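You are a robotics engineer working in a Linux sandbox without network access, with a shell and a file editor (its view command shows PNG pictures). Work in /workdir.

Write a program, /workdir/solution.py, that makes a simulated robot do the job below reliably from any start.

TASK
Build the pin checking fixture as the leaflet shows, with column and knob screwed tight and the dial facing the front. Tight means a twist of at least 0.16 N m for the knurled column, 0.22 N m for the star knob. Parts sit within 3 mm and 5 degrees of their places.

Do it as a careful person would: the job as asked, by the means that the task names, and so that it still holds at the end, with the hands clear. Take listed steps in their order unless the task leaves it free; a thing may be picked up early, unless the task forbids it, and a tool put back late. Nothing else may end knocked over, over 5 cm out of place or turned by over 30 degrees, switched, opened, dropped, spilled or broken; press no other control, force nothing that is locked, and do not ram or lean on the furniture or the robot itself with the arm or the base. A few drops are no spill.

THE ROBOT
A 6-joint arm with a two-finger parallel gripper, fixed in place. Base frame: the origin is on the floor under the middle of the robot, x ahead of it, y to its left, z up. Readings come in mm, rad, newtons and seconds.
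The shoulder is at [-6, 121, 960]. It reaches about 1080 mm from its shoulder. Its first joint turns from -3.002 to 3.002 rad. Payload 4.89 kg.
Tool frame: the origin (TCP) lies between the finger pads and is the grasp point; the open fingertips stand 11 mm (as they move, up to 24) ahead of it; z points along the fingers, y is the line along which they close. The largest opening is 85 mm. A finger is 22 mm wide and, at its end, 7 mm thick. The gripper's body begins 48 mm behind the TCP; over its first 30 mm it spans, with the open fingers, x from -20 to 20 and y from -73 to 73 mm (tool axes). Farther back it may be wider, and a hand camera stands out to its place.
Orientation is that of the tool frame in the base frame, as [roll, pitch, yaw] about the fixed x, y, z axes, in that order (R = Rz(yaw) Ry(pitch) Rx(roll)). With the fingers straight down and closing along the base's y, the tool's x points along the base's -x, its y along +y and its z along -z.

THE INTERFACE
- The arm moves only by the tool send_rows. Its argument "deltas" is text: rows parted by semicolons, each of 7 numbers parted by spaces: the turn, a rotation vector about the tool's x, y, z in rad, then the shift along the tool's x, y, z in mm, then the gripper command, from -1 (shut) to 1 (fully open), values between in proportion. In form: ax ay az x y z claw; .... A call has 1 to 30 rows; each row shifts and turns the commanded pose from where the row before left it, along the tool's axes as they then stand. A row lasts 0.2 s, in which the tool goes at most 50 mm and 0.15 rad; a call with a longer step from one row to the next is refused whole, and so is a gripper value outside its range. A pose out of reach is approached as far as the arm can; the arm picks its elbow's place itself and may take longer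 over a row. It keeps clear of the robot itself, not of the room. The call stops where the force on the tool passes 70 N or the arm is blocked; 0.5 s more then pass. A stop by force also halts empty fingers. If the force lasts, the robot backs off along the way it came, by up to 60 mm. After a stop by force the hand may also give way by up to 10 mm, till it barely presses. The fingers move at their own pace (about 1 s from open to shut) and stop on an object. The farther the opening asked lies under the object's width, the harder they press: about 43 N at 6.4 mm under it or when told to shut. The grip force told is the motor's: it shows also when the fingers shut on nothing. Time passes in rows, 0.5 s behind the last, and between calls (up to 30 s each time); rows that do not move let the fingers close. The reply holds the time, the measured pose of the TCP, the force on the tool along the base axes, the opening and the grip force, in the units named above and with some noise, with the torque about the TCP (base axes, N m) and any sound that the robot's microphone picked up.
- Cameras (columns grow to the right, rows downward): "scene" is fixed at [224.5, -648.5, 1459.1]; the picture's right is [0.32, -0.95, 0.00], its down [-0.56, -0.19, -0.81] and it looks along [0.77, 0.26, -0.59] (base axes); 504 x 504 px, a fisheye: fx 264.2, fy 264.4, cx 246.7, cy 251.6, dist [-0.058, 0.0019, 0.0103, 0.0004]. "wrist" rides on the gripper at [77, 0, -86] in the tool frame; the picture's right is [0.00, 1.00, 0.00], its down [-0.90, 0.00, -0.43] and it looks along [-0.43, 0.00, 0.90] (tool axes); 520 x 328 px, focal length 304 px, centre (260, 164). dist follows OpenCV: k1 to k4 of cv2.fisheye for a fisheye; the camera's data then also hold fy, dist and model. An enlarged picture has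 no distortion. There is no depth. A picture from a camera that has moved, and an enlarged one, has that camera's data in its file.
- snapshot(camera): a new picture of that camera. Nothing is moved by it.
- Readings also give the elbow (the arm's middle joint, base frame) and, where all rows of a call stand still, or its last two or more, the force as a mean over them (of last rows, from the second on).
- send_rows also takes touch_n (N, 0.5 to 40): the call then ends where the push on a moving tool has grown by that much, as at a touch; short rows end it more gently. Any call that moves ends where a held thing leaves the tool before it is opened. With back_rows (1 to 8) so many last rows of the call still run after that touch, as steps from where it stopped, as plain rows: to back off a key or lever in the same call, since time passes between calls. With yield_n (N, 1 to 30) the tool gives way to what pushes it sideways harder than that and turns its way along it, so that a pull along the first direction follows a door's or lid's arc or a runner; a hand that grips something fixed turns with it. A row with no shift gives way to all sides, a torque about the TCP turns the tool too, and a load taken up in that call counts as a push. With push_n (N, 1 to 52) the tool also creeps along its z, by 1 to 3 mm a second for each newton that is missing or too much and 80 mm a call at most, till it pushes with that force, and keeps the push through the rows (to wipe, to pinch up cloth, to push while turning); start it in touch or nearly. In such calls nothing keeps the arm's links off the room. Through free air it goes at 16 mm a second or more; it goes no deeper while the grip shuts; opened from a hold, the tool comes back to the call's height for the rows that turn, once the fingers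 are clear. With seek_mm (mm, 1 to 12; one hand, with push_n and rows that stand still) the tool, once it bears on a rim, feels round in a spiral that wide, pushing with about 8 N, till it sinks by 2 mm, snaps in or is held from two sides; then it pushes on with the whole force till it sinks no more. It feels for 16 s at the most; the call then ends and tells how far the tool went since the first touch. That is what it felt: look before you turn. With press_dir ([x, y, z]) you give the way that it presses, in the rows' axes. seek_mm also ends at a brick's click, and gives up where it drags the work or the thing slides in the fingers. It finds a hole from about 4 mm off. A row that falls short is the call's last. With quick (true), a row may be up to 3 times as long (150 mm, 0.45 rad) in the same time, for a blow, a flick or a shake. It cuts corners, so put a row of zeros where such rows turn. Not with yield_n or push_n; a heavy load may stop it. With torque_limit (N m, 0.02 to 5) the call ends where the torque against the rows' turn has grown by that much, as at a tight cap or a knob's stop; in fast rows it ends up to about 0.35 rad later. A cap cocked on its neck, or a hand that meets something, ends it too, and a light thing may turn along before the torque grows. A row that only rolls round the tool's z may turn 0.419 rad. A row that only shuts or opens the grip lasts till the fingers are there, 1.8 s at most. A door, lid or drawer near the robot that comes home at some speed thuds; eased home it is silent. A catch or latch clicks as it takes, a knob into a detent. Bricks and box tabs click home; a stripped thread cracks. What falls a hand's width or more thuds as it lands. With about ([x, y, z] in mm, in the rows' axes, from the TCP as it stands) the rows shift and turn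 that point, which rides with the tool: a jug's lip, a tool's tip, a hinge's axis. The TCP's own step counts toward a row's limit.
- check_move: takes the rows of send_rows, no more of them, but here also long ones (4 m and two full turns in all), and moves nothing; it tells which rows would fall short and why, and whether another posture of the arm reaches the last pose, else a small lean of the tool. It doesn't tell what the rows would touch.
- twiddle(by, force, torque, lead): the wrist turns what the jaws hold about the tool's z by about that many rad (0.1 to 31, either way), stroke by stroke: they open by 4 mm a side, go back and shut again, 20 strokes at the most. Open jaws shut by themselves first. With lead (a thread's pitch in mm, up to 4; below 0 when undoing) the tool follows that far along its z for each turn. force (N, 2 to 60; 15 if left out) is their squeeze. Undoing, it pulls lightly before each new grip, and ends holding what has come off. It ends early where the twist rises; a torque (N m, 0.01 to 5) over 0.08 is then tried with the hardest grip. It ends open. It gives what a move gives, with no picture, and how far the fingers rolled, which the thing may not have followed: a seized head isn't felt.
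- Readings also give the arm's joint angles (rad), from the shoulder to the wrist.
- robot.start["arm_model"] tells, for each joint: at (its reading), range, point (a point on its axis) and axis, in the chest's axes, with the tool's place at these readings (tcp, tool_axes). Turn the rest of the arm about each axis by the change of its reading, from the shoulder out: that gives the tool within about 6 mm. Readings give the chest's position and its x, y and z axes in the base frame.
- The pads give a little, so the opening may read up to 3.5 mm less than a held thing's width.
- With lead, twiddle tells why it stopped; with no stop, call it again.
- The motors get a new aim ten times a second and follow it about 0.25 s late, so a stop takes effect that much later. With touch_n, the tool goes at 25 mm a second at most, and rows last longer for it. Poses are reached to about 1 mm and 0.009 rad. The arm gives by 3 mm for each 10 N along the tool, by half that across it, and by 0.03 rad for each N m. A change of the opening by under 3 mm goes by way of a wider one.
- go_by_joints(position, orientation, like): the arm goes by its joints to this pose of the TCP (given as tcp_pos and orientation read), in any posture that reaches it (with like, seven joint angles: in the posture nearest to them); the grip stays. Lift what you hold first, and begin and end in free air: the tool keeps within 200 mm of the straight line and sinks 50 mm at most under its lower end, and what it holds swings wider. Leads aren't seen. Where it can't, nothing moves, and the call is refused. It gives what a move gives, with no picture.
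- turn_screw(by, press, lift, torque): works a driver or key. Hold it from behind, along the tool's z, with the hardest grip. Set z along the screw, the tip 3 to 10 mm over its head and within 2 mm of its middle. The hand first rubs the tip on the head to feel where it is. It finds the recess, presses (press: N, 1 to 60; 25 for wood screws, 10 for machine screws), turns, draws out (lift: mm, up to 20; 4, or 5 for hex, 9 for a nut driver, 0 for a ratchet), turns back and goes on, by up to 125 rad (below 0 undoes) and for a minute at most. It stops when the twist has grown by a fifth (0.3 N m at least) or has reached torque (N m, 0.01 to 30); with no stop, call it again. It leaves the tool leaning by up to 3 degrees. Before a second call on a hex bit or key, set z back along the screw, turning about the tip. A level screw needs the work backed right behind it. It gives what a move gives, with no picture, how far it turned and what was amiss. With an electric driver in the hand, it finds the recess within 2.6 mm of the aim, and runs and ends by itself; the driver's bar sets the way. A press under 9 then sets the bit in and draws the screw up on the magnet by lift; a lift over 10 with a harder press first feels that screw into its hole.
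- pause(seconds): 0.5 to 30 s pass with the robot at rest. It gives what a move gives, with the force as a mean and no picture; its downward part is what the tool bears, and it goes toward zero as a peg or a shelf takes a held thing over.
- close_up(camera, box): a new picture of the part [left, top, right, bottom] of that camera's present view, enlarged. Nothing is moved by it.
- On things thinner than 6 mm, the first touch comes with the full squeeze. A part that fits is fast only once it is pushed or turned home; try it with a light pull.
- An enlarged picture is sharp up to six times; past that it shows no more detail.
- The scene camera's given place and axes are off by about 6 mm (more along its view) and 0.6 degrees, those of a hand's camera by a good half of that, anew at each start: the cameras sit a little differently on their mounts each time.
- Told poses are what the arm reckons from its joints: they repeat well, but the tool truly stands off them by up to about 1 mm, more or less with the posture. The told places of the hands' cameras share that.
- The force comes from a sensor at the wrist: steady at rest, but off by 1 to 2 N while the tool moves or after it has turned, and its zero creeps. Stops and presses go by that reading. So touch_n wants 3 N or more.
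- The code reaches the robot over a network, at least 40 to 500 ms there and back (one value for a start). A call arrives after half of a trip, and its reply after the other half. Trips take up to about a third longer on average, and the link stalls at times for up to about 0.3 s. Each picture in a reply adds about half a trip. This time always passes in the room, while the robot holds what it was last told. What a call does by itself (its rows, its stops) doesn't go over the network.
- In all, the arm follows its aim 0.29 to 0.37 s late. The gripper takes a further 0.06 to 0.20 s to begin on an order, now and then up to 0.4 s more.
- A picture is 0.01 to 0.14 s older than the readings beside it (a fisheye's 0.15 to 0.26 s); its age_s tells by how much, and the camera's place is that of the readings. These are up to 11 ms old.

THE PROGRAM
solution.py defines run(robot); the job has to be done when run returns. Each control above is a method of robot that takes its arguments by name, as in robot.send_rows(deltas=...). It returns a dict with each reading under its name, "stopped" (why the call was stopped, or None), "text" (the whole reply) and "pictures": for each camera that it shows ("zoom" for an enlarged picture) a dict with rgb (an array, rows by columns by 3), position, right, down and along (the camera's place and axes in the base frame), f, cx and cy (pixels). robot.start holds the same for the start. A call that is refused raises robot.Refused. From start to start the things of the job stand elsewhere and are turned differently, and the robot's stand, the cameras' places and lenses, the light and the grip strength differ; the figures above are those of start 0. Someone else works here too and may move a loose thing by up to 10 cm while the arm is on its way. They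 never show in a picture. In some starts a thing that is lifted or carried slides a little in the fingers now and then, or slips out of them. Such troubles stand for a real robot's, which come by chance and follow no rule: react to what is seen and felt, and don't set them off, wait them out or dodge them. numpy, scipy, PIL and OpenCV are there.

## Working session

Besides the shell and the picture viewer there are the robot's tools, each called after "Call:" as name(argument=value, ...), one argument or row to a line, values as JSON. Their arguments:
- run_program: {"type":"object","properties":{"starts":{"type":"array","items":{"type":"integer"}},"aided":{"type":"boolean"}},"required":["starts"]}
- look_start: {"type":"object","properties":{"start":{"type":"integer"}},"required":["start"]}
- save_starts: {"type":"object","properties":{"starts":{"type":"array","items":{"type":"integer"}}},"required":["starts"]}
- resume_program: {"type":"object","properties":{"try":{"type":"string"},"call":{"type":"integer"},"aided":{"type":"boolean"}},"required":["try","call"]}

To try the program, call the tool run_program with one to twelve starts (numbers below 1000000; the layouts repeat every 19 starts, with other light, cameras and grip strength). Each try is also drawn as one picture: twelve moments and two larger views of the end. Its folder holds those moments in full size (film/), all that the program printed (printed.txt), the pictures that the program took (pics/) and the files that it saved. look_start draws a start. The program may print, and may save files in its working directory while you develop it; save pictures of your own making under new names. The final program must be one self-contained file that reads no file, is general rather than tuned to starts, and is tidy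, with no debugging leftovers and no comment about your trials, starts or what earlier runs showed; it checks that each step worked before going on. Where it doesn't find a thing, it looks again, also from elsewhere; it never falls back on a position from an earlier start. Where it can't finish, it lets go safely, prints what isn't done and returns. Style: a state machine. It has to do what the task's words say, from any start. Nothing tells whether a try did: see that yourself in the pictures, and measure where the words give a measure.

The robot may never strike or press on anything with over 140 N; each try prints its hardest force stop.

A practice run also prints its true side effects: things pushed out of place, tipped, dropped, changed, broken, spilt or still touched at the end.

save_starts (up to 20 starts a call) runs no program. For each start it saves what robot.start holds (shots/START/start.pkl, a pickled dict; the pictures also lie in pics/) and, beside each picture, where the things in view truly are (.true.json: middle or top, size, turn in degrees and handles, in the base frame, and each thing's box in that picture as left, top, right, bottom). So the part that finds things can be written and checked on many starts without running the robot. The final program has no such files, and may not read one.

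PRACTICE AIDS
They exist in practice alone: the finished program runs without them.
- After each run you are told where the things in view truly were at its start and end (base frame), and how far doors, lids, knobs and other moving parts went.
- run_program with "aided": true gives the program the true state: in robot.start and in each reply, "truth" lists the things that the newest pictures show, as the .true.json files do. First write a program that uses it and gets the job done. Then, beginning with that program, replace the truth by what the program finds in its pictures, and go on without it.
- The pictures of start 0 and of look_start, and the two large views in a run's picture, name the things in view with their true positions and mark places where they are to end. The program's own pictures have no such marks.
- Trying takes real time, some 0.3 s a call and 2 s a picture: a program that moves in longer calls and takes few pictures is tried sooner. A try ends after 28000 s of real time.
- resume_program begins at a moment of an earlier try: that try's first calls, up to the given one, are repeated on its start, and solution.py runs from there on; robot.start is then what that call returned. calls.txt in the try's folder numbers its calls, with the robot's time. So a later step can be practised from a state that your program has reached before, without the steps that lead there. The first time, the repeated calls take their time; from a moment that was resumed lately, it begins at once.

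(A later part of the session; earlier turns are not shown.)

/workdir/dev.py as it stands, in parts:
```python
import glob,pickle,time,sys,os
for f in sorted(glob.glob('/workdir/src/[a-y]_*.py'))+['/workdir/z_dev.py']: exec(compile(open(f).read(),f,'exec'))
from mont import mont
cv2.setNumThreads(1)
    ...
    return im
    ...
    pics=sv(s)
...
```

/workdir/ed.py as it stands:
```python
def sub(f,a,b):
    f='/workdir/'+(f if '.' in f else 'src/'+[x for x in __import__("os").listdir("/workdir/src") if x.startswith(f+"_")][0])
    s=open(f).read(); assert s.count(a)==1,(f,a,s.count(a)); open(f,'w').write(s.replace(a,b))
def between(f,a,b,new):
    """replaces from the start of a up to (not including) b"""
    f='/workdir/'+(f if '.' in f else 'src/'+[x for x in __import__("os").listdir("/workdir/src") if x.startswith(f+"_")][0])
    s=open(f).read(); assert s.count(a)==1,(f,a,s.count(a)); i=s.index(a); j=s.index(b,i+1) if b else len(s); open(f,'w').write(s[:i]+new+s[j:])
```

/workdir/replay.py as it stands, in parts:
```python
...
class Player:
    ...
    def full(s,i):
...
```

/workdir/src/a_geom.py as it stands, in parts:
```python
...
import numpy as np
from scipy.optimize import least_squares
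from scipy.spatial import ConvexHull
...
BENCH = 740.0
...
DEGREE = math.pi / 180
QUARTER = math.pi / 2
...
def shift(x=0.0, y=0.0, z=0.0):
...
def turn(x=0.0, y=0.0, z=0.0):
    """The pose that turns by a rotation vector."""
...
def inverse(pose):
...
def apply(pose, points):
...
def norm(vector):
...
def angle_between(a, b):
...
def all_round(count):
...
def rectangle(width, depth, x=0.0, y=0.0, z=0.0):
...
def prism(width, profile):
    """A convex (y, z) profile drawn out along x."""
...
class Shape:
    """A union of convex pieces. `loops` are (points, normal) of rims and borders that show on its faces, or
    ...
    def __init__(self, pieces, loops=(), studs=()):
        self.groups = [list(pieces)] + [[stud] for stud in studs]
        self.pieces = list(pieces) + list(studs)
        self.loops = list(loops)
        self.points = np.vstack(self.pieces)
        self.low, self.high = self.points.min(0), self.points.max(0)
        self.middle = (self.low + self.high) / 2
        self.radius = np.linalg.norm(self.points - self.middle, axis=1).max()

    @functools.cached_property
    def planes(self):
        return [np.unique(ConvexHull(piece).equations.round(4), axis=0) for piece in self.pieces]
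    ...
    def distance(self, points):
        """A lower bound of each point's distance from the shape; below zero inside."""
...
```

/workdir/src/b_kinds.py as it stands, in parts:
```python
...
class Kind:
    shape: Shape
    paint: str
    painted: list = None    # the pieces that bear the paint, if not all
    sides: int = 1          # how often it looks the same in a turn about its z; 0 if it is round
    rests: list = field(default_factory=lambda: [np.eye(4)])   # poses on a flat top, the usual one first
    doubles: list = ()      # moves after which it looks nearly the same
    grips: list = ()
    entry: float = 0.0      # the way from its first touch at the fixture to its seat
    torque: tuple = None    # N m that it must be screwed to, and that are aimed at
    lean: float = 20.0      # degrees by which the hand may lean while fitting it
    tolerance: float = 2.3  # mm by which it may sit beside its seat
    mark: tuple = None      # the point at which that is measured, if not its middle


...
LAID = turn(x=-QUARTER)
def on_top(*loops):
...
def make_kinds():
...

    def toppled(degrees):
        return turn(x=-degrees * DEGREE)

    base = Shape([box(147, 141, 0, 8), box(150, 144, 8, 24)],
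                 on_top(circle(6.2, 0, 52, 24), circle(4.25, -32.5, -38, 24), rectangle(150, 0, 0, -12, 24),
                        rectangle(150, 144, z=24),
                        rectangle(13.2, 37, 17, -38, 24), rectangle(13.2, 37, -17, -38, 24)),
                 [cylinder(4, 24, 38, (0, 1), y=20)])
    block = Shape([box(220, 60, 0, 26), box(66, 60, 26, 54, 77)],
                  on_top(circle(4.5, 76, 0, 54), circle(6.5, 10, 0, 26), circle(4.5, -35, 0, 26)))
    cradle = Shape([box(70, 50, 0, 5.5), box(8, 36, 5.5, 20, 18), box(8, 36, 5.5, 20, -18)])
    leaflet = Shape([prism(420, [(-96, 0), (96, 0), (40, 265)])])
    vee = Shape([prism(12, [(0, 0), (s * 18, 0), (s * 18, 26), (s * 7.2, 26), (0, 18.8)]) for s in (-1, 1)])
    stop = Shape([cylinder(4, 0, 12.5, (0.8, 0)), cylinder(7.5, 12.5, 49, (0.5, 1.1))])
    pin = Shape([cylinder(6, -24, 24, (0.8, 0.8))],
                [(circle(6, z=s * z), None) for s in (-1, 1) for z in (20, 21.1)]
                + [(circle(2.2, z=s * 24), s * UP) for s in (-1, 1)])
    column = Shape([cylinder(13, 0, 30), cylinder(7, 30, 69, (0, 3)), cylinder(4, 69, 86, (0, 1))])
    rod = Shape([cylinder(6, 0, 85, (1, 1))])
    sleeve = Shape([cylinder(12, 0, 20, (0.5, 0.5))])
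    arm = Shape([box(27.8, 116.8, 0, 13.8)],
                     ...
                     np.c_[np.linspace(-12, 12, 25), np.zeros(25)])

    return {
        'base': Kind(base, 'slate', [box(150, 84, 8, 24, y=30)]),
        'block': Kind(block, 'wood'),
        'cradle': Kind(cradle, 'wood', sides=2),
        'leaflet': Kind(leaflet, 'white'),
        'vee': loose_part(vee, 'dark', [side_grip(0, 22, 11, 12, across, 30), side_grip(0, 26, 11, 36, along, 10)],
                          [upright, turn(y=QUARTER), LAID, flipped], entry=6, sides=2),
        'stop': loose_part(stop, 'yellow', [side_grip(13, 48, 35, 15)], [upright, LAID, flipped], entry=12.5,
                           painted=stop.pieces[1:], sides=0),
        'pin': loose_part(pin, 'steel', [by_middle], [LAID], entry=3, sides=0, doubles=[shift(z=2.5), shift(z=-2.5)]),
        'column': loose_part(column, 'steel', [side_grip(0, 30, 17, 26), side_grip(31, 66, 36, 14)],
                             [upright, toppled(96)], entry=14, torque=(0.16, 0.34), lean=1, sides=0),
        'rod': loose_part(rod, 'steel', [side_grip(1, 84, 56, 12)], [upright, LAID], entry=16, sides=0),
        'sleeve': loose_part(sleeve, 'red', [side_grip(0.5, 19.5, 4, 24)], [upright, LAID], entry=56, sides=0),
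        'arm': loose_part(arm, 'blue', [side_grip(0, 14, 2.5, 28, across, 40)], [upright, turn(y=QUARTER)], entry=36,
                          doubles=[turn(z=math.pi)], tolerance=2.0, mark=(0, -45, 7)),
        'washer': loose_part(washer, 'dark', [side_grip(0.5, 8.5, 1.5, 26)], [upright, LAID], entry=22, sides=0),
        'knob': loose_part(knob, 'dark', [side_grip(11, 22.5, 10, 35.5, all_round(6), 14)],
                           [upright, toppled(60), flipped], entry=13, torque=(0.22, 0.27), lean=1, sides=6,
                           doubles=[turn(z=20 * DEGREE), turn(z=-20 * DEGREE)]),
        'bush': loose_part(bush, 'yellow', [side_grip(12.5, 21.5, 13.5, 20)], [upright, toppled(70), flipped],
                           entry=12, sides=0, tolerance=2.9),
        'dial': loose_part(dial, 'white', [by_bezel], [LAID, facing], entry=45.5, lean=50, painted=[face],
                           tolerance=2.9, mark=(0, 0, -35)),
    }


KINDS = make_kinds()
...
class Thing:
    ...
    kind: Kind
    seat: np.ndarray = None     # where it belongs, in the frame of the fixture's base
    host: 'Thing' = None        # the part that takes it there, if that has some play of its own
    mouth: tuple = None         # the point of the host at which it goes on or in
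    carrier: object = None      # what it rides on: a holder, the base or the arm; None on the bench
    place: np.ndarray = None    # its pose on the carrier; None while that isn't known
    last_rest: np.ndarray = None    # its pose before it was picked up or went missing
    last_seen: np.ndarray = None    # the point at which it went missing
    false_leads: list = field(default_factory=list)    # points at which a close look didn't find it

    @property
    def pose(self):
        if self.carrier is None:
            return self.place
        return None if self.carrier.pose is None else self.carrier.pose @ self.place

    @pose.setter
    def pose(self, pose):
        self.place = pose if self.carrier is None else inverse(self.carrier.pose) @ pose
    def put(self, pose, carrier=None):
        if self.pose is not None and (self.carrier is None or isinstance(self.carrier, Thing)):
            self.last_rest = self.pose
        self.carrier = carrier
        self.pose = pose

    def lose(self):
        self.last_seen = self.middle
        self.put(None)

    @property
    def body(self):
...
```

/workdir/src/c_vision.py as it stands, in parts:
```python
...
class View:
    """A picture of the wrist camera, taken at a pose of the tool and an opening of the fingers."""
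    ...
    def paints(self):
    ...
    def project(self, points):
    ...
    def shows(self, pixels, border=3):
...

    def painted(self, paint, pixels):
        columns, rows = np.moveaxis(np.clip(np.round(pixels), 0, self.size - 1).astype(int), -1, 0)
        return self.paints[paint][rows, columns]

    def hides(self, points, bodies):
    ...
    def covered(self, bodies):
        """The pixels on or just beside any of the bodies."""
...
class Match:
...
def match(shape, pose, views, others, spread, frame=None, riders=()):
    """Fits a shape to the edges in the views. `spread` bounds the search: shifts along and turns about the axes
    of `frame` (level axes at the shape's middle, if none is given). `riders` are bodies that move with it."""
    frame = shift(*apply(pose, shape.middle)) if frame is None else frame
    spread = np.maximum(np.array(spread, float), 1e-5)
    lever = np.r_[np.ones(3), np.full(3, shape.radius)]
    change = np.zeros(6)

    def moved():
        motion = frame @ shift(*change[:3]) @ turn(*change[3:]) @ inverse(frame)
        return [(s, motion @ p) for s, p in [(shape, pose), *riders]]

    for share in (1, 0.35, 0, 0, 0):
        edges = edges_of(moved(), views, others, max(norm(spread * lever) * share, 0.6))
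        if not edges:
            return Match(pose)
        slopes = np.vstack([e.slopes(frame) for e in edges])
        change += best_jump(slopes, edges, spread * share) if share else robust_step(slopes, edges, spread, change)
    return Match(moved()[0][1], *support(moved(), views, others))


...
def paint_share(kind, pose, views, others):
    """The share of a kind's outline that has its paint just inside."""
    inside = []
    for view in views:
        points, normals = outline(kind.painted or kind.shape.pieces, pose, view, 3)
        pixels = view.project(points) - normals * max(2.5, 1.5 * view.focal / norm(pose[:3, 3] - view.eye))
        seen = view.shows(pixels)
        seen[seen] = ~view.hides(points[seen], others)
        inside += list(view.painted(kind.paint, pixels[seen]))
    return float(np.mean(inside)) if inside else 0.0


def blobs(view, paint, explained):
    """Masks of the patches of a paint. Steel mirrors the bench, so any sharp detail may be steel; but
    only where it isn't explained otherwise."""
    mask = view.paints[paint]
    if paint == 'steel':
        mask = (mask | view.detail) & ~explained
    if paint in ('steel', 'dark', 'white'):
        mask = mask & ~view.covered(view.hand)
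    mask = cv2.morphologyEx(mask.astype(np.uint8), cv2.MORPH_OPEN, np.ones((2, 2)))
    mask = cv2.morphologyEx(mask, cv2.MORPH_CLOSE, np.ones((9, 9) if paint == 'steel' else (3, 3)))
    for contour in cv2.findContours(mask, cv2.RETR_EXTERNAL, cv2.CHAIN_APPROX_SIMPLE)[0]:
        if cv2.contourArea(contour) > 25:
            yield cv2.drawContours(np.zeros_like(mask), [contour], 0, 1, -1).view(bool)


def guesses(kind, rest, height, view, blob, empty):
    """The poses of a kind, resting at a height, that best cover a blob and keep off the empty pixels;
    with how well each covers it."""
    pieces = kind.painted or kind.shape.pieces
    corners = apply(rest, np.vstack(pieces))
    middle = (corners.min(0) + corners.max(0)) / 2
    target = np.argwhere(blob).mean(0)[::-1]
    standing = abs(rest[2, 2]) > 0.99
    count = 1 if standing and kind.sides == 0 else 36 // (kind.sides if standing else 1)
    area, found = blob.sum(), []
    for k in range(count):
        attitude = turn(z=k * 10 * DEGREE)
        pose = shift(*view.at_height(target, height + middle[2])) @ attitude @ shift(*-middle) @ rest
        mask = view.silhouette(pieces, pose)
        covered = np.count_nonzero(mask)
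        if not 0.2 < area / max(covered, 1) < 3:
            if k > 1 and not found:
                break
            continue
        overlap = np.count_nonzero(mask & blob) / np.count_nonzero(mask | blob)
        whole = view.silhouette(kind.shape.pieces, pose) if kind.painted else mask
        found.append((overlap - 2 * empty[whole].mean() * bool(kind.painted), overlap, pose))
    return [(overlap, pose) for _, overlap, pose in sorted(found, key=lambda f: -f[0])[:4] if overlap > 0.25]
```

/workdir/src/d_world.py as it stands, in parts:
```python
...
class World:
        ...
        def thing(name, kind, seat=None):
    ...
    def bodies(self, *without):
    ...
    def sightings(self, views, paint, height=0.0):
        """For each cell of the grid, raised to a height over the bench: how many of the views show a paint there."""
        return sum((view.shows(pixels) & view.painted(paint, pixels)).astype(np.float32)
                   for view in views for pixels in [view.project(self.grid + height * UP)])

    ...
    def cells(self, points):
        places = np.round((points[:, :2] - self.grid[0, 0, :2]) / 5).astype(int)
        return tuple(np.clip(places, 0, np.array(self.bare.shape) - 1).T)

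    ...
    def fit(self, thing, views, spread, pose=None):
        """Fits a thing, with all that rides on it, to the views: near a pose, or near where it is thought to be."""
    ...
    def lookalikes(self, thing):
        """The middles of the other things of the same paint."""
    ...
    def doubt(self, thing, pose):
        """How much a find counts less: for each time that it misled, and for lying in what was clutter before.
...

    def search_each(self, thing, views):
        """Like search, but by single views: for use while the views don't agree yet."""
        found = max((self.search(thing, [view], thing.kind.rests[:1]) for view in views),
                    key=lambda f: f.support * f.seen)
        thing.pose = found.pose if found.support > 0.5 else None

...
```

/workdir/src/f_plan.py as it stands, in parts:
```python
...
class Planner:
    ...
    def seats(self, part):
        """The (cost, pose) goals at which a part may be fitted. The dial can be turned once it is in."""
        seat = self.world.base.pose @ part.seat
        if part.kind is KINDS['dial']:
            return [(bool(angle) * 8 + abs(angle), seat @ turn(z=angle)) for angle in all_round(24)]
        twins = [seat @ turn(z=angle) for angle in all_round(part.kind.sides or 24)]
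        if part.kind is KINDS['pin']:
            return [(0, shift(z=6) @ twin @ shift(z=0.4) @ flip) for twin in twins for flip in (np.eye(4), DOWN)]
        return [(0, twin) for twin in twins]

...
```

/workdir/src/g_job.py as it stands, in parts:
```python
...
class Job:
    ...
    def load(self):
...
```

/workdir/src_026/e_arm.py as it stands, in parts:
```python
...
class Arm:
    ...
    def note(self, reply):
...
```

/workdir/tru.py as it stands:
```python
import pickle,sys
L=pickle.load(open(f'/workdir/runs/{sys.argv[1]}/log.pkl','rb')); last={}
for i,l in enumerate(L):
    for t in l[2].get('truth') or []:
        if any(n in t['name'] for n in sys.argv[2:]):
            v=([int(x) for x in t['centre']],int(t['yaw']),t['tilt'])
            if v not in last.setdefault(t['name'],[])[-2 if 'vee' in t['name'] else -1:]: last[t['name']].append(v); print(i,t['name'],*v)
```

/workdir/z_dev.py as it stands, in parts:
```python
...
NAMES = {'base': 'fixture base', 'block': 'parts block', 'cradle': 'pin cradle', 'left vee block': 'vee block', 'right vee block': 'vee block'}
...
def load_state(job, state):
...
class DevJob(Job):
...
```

```bash
cd /workdir; grep -n -B9 -A12 'seat dial gauge call 472' runs/027_start26/trace.txt | cut -c1-150; python tru.py 027_start26 dial | sed -n 1,30p | tr '\n' ';'; echo; python tru.py 027_start16 vee | tr '\n' ';' | cut -c1-1500; OMP_NUM_THREADS=1 C=4 S=0.9 python pv.py 027_start12 397 401 403 408 027_start14 190 192 230 232 027_start16 73 77 79 133 027_start26 466 469 471 472
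```

```text
362->> grip dial gauge call 461 t=1138
363-   grip off [ 0.01  0.15  0.02 -0.39  0.63  0.14] F [ 0.19  0.09 -0.27] w 55.1  
364-   load s=0.83 seen=0.88 [-0.16  0.02 -0.   -0.04 -0.07  0.03]
365->> lift dial gauge call 466 t=1148
366->> carry dial gauge call 467 t=1151
367-   base s=0.92 seen=1.00 [765.28 201.73 740.15 109.46]
368-   load s=0.84 seen=0.87 [-0.1   0.03  0.01 -0.02 -0.12  0.  ]
369-   load s=0.85 seen=0.88 [-0.    0.03 -0.17 -0.02 -0.74  0.01]
370-   base s=0.91 seen=1.00 [765.22 201.71 740.12 109.4 ]
371:>> seat dial gauge call 472 t=1159
372-   hover off [ 0.04 -0.74 48.99  0.26  0.15 -0.18] F [ 1.   -0.09 -0.28] w 55.1  
373-   touch off [ 0.34 -0.44 44.19  0.2   0.09 -0.15] F [-0.5  0.5  1.2] w 55.1 stopped in row 10: touch 
374-   touch off [ 0.04  0.76 44.09  0.2   0.09 -0.15] F [0.8 0.2 0.7] w 55.1 stopped in row 7: touch 
375-   touch off [-0.76  0.06 44.39  0.15  0.09 -0.15] F [ 0.4 -0.2  1.3] w 55.1 stopped in row 7: touch 
376-   touch off [-0.56  0.06 44.09  0.2   0.09 -0.15] F [-0.5  0.3  0.2] w 55.1 stopped in row 7: touch 
377-   touch off [ 0.14 -2.44 44.19  0.2   0.09 -0.21] F [-0.8 -0.5  0.9] w 55.1 stopped in row 7: touch 
378-   touch off [ 0.04  1.56 44.29  0.2   0.09 -0.21] F [-1.1 -1.1  0.6] w 55.1 stopped in row 7: touch 
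379-   touch off [-0.66  1.66 44.09  0.2   0.09 -0.15] F [0.1 1.  1.4] w 55.1 stopped in row 7: touch 
380-   touch off [-0.66 -1.74 44.29  0.15  0.09 -0.15] F [-0.7  0.4  0.5] w 55.1 stopped in row 7: touch 
381-   touch off [ 2.04 -0.04 35.19  0.23 -0.31 -0.14] F [0.4 0.  0.1] w 55.1 stopped in row 17: touch 
382-   touch off [ 2.24  0.56 34.99  0.23 -0.31 -0.14] F [ 0.4 -0.1  0.8] w 55.1 stopped in row 7: touch 
383-   touch off [ 2.24 -0.64 35.19  0.12 -0.32 -0.2 ] F [ 0.1 -0.5  0.4] w 55.1 stopped in row 8: touch 
0 dial gauge [831, -97, 750] 165 90;447 dial gauge [832, -98, 775] 165 89;448 dial gauge [590, -256, 809] 135 89;450 dial gauge [590, -256, 758] 135 89;451 dial gauge [590, -256, 750] 135 89;452 dial gauge [590, -256, 750] 135 90;467 dial gauge [590, -255, 776] 135 90;468 dial gauge [804, 214, 934] -176 7;470 dial gauge [804, 214, 910] -176 7;473 dial gauge [804, 214, 898] -176 7;475 dial gauge [804, 215, 894] -176 7;476 dial gauge [804, 215, 895] -176 7;477 dial gauge [804, 216, 896] -176 7;478 dial gauge [804, 216, 894] -176 7;479 dial gauge [804, 216, 895] -176 7;480 dial gauge [803, 215, 895] -176 7;481 dial gauge [803, 215, 894] -176 7;482 dial gauge [803, 215, 895] -176 7;484 dial gauge [803, 215, 894] -176 7;485 dial gauge [803, 215, 895] -176 7;486 dial gauge [804, 213, 895] -176 7;487 dial gauge [804, 213, 894] -176 7;488 dial gauge [804, 212, 895] -176 7;489 dial gauge [804, 216, 895] -176 7;490 dial gauge [804, 217, 894] -176 7;491 dial gauge [804, 216, 895] -176 7;492 dial gauge [803, 217, 896] -176 7;493 dial gauge [803, 217, 894] -176 7;494 dial gauge [803, 217, 895] -176 7;495 dial gauge [803, 213, 896] -176 7;
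0 vee block [884, 189, 753] 177 0;0 vee block [625, 548, 753] -93 0;43 vee block [624, 548, 779] -93 0;44 vee block [884, 189, 753] 177 0;44 vee block [621, 203, 889] 179 1;46 vee block [621, 202, 794] 180 1;47 vee block [884, 189, 753] 177 0;49 vee block [620, 202, 780] 179 1;50 vee block [621, 202, 780] 179 1;51 vee block [884, 189, 753] 177 0;51 vee block [621, 202, 776] 179 1;52 vee block [621, 202, 778] 179 1;53 vee block [884, 189, 753] 177 0;54 vee block [621, 203, 776] 179 0;55 vee block [621, 203, 778] 179 0;56 vee block [884, 189, 753] 177 0;56 vee block [620, 203, 778] 179 0;57 vee block [620, 203, 771] 179 0;58 vee block [884, 189, 753] 177 0;131 vee block [884, 189, 779] 177 0;131 vee block [620, 203, 771] 179 0;132 vee block [637, 37, 939] 113 88;133 vee block [629, 34, 807] -76 90;133 vee block [620, 203, 771] 179 0;134 vee block [629, 34, 807] -75 90;135 vee block [631, 34, 756] -62 90;135 vee block [620, 203, 771] 179 0;136 vee block [631, 34, 746] -65 90;137 vee block [631, 34, 746] -136 90;137 vee block [620, 203, 771] 179 0;150 vee block [631, 34, 746] 34 90;152 vee block [631, 34, 771] -135 90;152 vee block [620, 203, 771] 179 0;153 vee block [638, -261, 814] 180 180;155 vee block [639, -261, 762] 180 180;155 vee block [620, 203, 771] 179 0;156 vee block [638, -261, 753] 180 180;172 vee block [638, -261, 779] 180 180;172 vee block [620, 203, 771] 179 0;173 vee block [656, 202, 886] 179 180;175 vee block [654, 200, 792] 179 180;175 vee block [620, 203, 771
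```

View /workdir/pics/d.png

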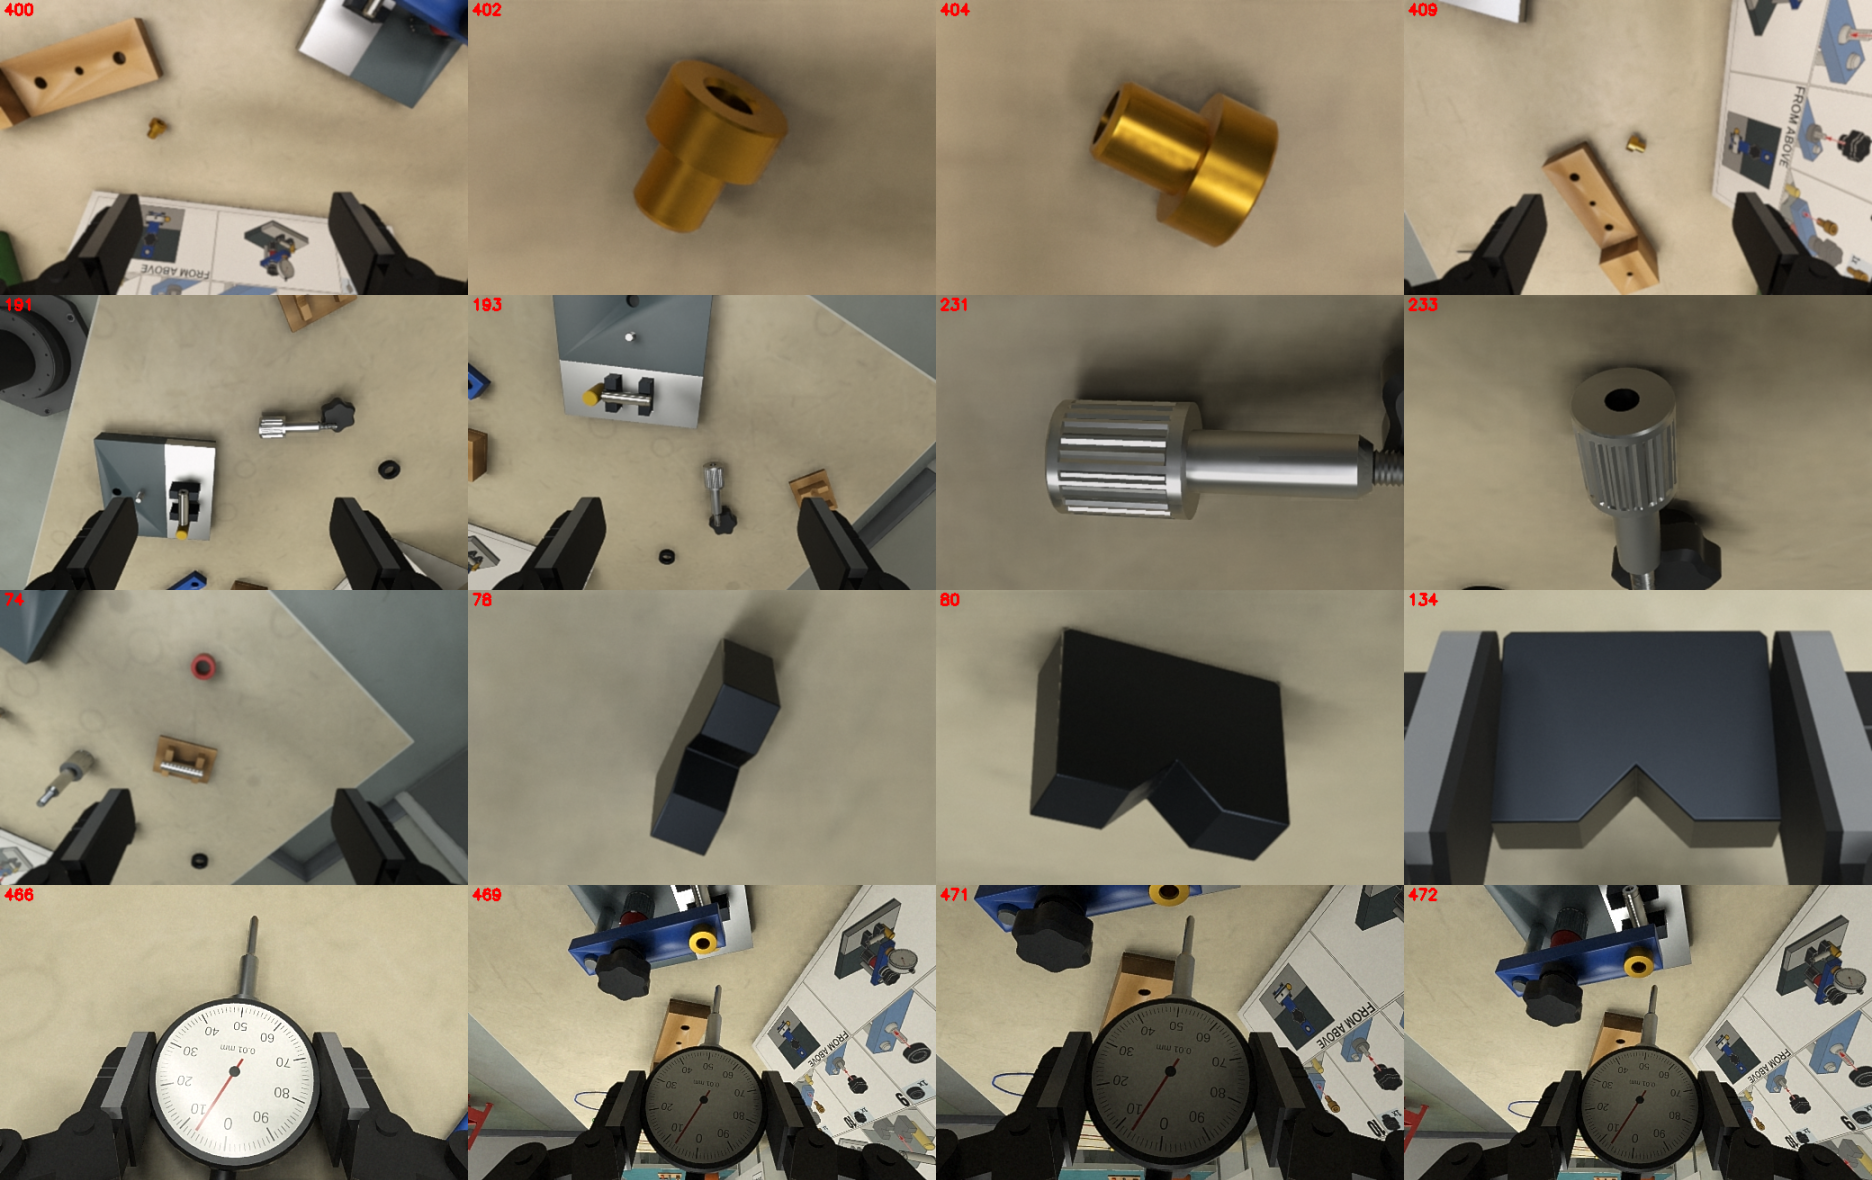

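```bash
cd /workdir
python - <<'E'
from ed import sub, between
# shapes
sub('a',"""        self.radius = np.linalg.norm(self.points - self.middle, axis=1).max()
""","""        self.radius = np.linalg.norm(self.points - self.middle, axis=1).max()
        bulk = max(self.pieces, key=lambda piece: np.ptp(piece, axis=0).prod())
        self.pivot = (bulk.min(0) + bulk.max(0)) / 2 if len(self.pieces) > 2 else self.middle
""")
sub('c',"shift(*apply(pose, shape.middle)) if frame is None","shift(*apply(pose, shape.pivot)) if frame is None")
sub('c',"(level axes at the shape's middle, if none is given)","(level axes at the shape's pivot, if none is given)")
sub('b',"""    vee = Shape([prism(12, [(0, 0), (s * 18, 0), (s * 18, 26), (s * 7.2, 26), (0, 18.8)]) for s in (-1, 1)])""",
"""    vee = Shape([prism(12, [(0, 0), (s * 18, 0), (s * 18, 26), (s * 7.2, 26), (0, 18.8)]) for s in (-1, 1)],
                on_top(rectangle(12, 0, 0, -7.2, 26), rectangle(12, 0, 0, 7.2, 26)))""")
sub('b',"[upright, turn(y=QUARTER), LAID, flipped], entry=6, sides=2),","[upright, turn(y=QUARTER), LAID, flipped], entry=6, sides=2, doubles=[shift(z=26) @ flipped]),")
sub('b',"[upright, toppled(70), flipped]","[upright, LAID, flipped]")
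sub('b',"[upright, toppled(60), flipped]","[upright, LAID, flipped]")
sub('b',"[upright, toppled(96)]","[upright, LAID]")
sub('b',"""    def toppled(degrees):
        return turn(x=-degrees * DEGREE)

""","")
sub('b',"entry=3, sides=0, doubles","entry=3, drop=6, sides=0,\n                          doubles")
sub('b',"    torque: tuple = None ","    drop: float = 0.0       # how far above its seat it is brought, for want of room for the fingers\n    torque: tuple = None ")
sub('f',"""        twins = [seat @ turn(z=angle) for angle in all_round(part.kind.sides or 24)]
        if part.kind is KINDS['pin']:
            return [(0, shift(z=6) @ twin""","""        twins = [shift(z=part.kind.drop) @ seat @ turn(z=angle) for angle in all_round(part.kind.sides or 24)]
        if part.kind is KINDS['pin']:
            return [(0, twin""")
sub('b',"""    false_leads: list = field(default_factory=list)    # points at which a close look didn't find it
""","""    false_leads: list = field(default_factory=list)    # points at which a close look didn't find it
    examined: bool = False      # whether it has been looked at from all round where it is
""")
sub('b',"""        self.carrier = carrier
        self.pose = pose

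    def lose(self):
        self.last_seen = self.middle
        self.put(None)
""","""        self.carrier, self.examined = carrier, False
        self.pose = pose

    def lose(self):
        self.last_seen = self.middle
        self.put(None)

    def dismiss(self):
        \"\"\"Gives up what was taken for the thing.\"\"\"
        self.false_leads.append(self.middle)
        self.last_seen = self.middle if self.last_seen is None else self.last_seen
        self.carrier = self.place = None
""")
# vision
between('c',"def blobs(view, paint, explained):","def guesses(",'''def blobs(view, paint, explained, gaps=9):
    """Masks of the patches of a paint. Steel mirrors the bench, so any sharp detail may be steel, with gaps
    of some pixels in it; but only where it isn't explained otherwise."""
    mask = view.paints[paint]
    if paint == 'steel':
        mask = (mask & view.backdrop_is_bare(explained) | view.detail) & ~explained
    if paint in ('steel', 'dark', 'white'):
        mask = mask & ~view.covered(view.hand)
    mask = cv2.morphologyEx(mask.astype(np.uint8), cv2.MORPH_OPEN, np.ones((2, 2)))
    mask = cv2.morphologyEx(mask, cv2.MORPH_CLOSE, np.ones((gaps, gaps) if paint == 'steel' else (3, 3)))
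    for contour in cv2.findContours(mask, cv2.RETR_EXTERNAL, cv2.CHAIN_APPROX_SIMPLE)[0]:
        if cv2.contourArea(contour) > 25:
            yield cv2.drawContours(np.zeros_like(mask), [contour], 0, 1, -1).view(bool)


''')
sub('c',"(mask & view.backdrop_is_bare(explained) | view.detail) & ~explained","(mask | view.detail) & ~explained")
open('src/c_vision.py','a').write('''

class Space:
    """Cells of the air over the bench round a point, each with a cost: by about how many mm the views speak
    against a kind's filling it. In it a thing is sought that may lie in any way."""

    UNSEEN, WORST = 2.0, 6.0

    def __init__(self, kind, views, others, centre, reach):
        self.shape, self.step = kind.shape, max(reach / 55, 1.2)
        self.low = np.r_[centre[:2] - reach, max(BENCH - 6, centre[2] - reach)]
        high = np.r_[centre[:2] + reach, min(BENCH + 170, centre[2] + reach)]
        self.points = np.stack(np.meshgrid(*map(np.arange, self.low, high, [self.step] * 3), indexing='ij'), -1)
        self.costs = np.mean([self.dissent(kind, view, others, view.focal / norm(centre - view.eye)) for view in views], 0)
        self.costs[self.points[..., 2] < BENCH - 1] = self.WORST
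        for shape, pose in others:
            corners = apply(pose, shape.points)
            near = ((self.points > corners.min(0)) & (self.points < corners.max(0))).all(-1)
            self.costs[near] += self.WORST * (shape.distance(apply(inverse(pose), self.points[near])) < -1)
        self.random = np.random.default_rng(0)

    def dissent(self, kind, view, others, scale):
        """Each cell's distance from the kind's paint in a view."""
        hidden = view.covered(view.hand + [body for body in others if not 60 < body[0].radius < 150])
        paint = np.zeros_like(hidden)
        for name in {kind.paint, 'steel' if kind.painted else kind.paint}:
            for blob in blobs(view, name, hidden, round(6 * scale) | 1):
                paint |= blob & (blob.sum() < 6 * (self.shape.radius * scale) ** 2)
        costs = np.minimum(cv2.distanceTransform((~paint).view(np.uint8), cv2.DIST_L2, 3) / scale, self.WORST)
        costs[hidden] = np.minimum(costs[hidden], self.UNSEEN)
        pixels = view.project(self.points)
        return np.where(view.shows(pixels), view.read(costs, pixels), self.UNSEEN + 1)

    def leads(self):
        """The likeliest points, apart from each other, to lie inside the thing."""
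        costs = uniform_filter(self.costs, max(3, round(9 / self.step)))
        for _ in range(5):
            if costs.min() > self.UNSEEN - 0.2:
                break
            point = self.points[np.unravel_index(costs.argmin(), costs.shape)]
            costs[np.linalg.norm(self.points - point, axis=-1) < self.shape.radius + 10] = self.WORST
            yield point

    def poses(self, point, count):
        """The best few poses, unlike each other, that a swarm of random ones round a point settles in."""
        shape, random, swarm = self.shape, self.random, 300
        marks = random.choice(shape.cloud, 150) - shape.middle
        spots = point + random.normal(0, shape.radius / 3, (swarm, 3))
        turns, costs = Rotation.from_quat(random.normal(size=(swarm, 4))).as_matrix(), np.full(swarm, math.inf)
        for size in np.geomspace(0.4, 0.02, 120):
            new_spots = spots + random.normal(0, size * shape.radius / 2, (swarm, 3))
            new_turns = Rotation.from_rotvec(random.normal(0, size, (swarm, 3))).as_matrix() @ turns
            cells = np.round((marks @ new_turns.transpose(0, 2, 1) + new_spots[:, None] - self.low) / self.step)
            new_costs = self.costs[tuple(np.clip(cells, 0, np.array(self.costs.shape) - 1).astype(int).T)].mean(0)
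            better = new_costs < costs
            spots[better], turns[better], costs[better] = new_spots[better], new_turns[better], new_costs[better]
        found = []
        for k in np.argsort(costs)[:60]:
            pose = shift(*spots[k])
            pose[:3, :3] = turns[k]
            if len(found) < count and costs[k] < min(costs.min() + 0.8, self.UNSEEN + 0.5) and all(
                    shape.distance(apply(inverse(other) @ pose, marks)).max() > 2.5 for other in found):
                found.append(pose @ shift(*-shape.middle))
        return found
''')
sub('c',"""    def painted(self, paint, pixels):
        columns, rows = np.moveaxis(np.clip(np.round(pixels), 0, self.size - 1).astype(int), -1, 0)
        return self.paints[paint][rows, columns]
""","""    def read(self, layer, pixels):
        columns, rows = np.moveaxis(np.clip(np.round(pixels), 0, self.size - 1).astype(int), -1, 0)
        return layer[rows, columns]
""")
sub('c',"view.painted(kind.paint, pixels[seen])","view.read(view.paints[kind.paint], pixels[seen])")
sub('d',"view.painted(paint, pixels)","view.read(view.paints[paint], pixels)")
sub('a',"from scipy.optimize","from scipy.ndimage import uniform_filter\nfrom scipy.optimize")
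# world
sub('d',"    def search_each(self","""    def settled(self, thing, pose):
        \"\"\"The pose laid flat, if it is near one of the thing's ways to rest.\"\"\"
        kind = thing.kind
        up = pose[2, :3]
        for rest in kind.rests:
            level_up = rest[2, :3]
            if kind.sides == 0 and abs(level_up[2]) < 0.5:
                level_up = up * [1, 1, 0]
            for sign in (1, -1):
                if angle_between(up, sign * level_up) < 12 * DEGREE:
                    axis = np.cross(level_up * sign, up)
                    vector = axis / max(norm(axis), 1e-9) * angle_between(up, sign * level_up)
                    return pose @ shift(*kind.shape.middle) @ turn(*vector) @ shift(*-kind.shape.middle)
        return None

    def discover(self, thing, views, centre, reach, count):
        \"\"\"Looks for a part, however it lies, within reach of a point; `count` poses are tried at each lead.\"\"\"
        space = Space(thing.kind, views, self.bodies(thing), centre, reach)
        space.costs[~self.on_bench[self.cells(space.points)]] = space.WORST
        best = Match(None)
        for point in space.leads():
            for pose in space.poses(point, count):
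                found = self.fit(thing, views, (3, 3, 3, 0.1, 0.1, 0.1), pose)
                found = self.fit(thing, views, (1.5, 1.5, 1.5, 0.05, 0.05, 0.05), found.pose)
                found.support -= self.doubt(thing, found.pose)
                if found.support > best.support and found.seen > 0.35:
                    best = found
        return best

    def search_each(self""")
sub('d',"""        places = np.round((points[:, :2] - self.grid[0, 0, :2]) / 5).astype(int)
        return tuple(np.clip(places, 0, np.array(self.bare.shape) - 1).T)""","""        places = np.round((points[..., :2] - self.grid[0, 0, :2]) / 5).astype(int)
        return tuple(np.moveaxis(np.clip(places, 0, np.array(self.bare.shape) - 1), -1, 0))""")
E
cat > rec.py <<'E'
"""job,view = at(RUN, call): the world as of the last 'choose' before the call, and view(call)."""
from replay import *
def at(run,call):
    d='/workdir/runs/'+run; P=Player(d); L=P.all; states=pickle.load(open(d+'/states.pkl','rb'))
    job=DevJob(P); load_state(job,states[max(k for k in states if k<=call)])
    def view(c):
        c=min(i for i in P.files if i>=c)
        j=max(i for i in range(c) if 'tcp_pos' in L[i][2]); job.arm.note(L[j][2])
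        v=View(job.camera,list(P.full(c)['pictures'].values())[0],job.arm.pose,job.arm.width); v.call=c; return v
    def views(c,n): return [view(i) for i in sorted(P.files) if i>c][:n] if False else [view(i) for i in [i for i in sorted(P.files) if i>c][:n]]
    def truth(name,c,near=None):
        name=NAMES.get(name,name)
        for i in range(c,-1,-1):
            T=[t for t in L[i][2].get('truth') or [] if t['name']==name]
            if near is not None: T=[t for t in T if min([norm(np.array(t['centre'])-m) for m in near]+[99])>8]
            if T: return T[0]
    return job,views,truth
def tilt(pose): return math.degrees(math.acos(np.clip(pose[2,2],-1,1)))
E
cat > t_disc.py <<'E'
from rec import *
ims=[]
for run,name,c,n,reach in [('027_start14','knurled column',189,3,230),('027_start14','knurled column',229,2,70),('027_start12','brass bush',407,3,230),('027_start12','brass bush',400,2,45),('027_start16','right vee block',76,2,50),('026_start2','thick washer',363,3,230),('027_start8','thick washer',314,3,230),('027_start26','end stop',107,3,230),('027_start14','left vee block',46,3,230)]:
    job,views,truth=at(run,c); w=job.world; th=w.named[name]; V=views(c,n); th.false_leads=[]
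    t=truth(name,V[-1].call,w.lookalikes(th)); centre=np.array(t['centre'])+([40,30,0] if reach>100 else [4,3,2])
    th.carrier=th.place=None; t0=time.time()
    f=w.discover(th,V,centre,reach,2 if reach>100 else 6)
    if f.pose is None: print(run,name,'none'); continue
    th.pose=f.pose
    print(run,name,'%.1fs s=%.2f'%(time.time()-t0,f.support),th.middle-t['centre'],'tilt %.0f/%d'%(tilt(f.pose),t['tilt']))
E
OMP_NUM_THREADS=1 python t_disc.py
```

```text
027_start14 knurled column 3.2s s=0.83 [ 0.35 -0.81  0.47] tilt 78/78
027_start14 knurled column 3.8s s=0.88 [ 0.69 -0.91  0.09] tilt 78/78
027_start12 brass bush 0.8s s=0.52 [-3.03 -0.05  1.66] tilt 17/90
027_start12 brass bush 2.7s s=0.96 [ 0.2  -0.73 -0.2 ] tilt 92/90
027_start16 right vee block 4.8s s=0.89 [-0.56  0.97 -0.01] tilt 1/0
026_start2 thick washer 2.5s s=0.75 [ -9.11 -22.6  -36.62] tilt 107/177
027_start8 thick washer 2.6s s=0.74 [0.72 0.77 7.84] tilt 46/180
027_start26 end stop 2.7s s=0.83 [-0.16 -0.11  7.43] tilt 179/0
027_start14 left vee block 3.7s s=0.98 [ 0.45 -0.73  0.5 ] tilt 2/0
```

```bash
cd /workdir; ls; wc -l src/*.py
```

```text
build.sh
colours.py
dbg1.py
dbg10.py
dbg11.py
dbg12.py
dbg13.py
dbg14.py
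dbg2.py
dbg3.py
dbg4.py
dbg5.py
dbg6.py
dbg7.py
dbg8.py
dbg9.py
dev.py
dev_fit.py
ed.py
ev.py
exp1.py
exp2.py
grip_ov.py
measure.py
mkstate.py
mont.py
motion_dev.py
ortho.py
pics
pv.py
rec.py
replay.py
resume.py
runs
shots
show_truth.py
solution.py
src
src_026
st.py
start0
t_disc.py
t_find.py
t_leaf.py
t_pin.py
t_plan.py
t_survey.py
tr.sh
tri.py
tru.py
ts.sh
z_dev.py
  156 src/a_geom.py
  189 src/b_kinds.py
  428 src/c_vision.py
  324 src/d_world.py
  135 src/e_arm.py
  219 src/f_plan.py
  453 src/g_job.py
 1904 total
```

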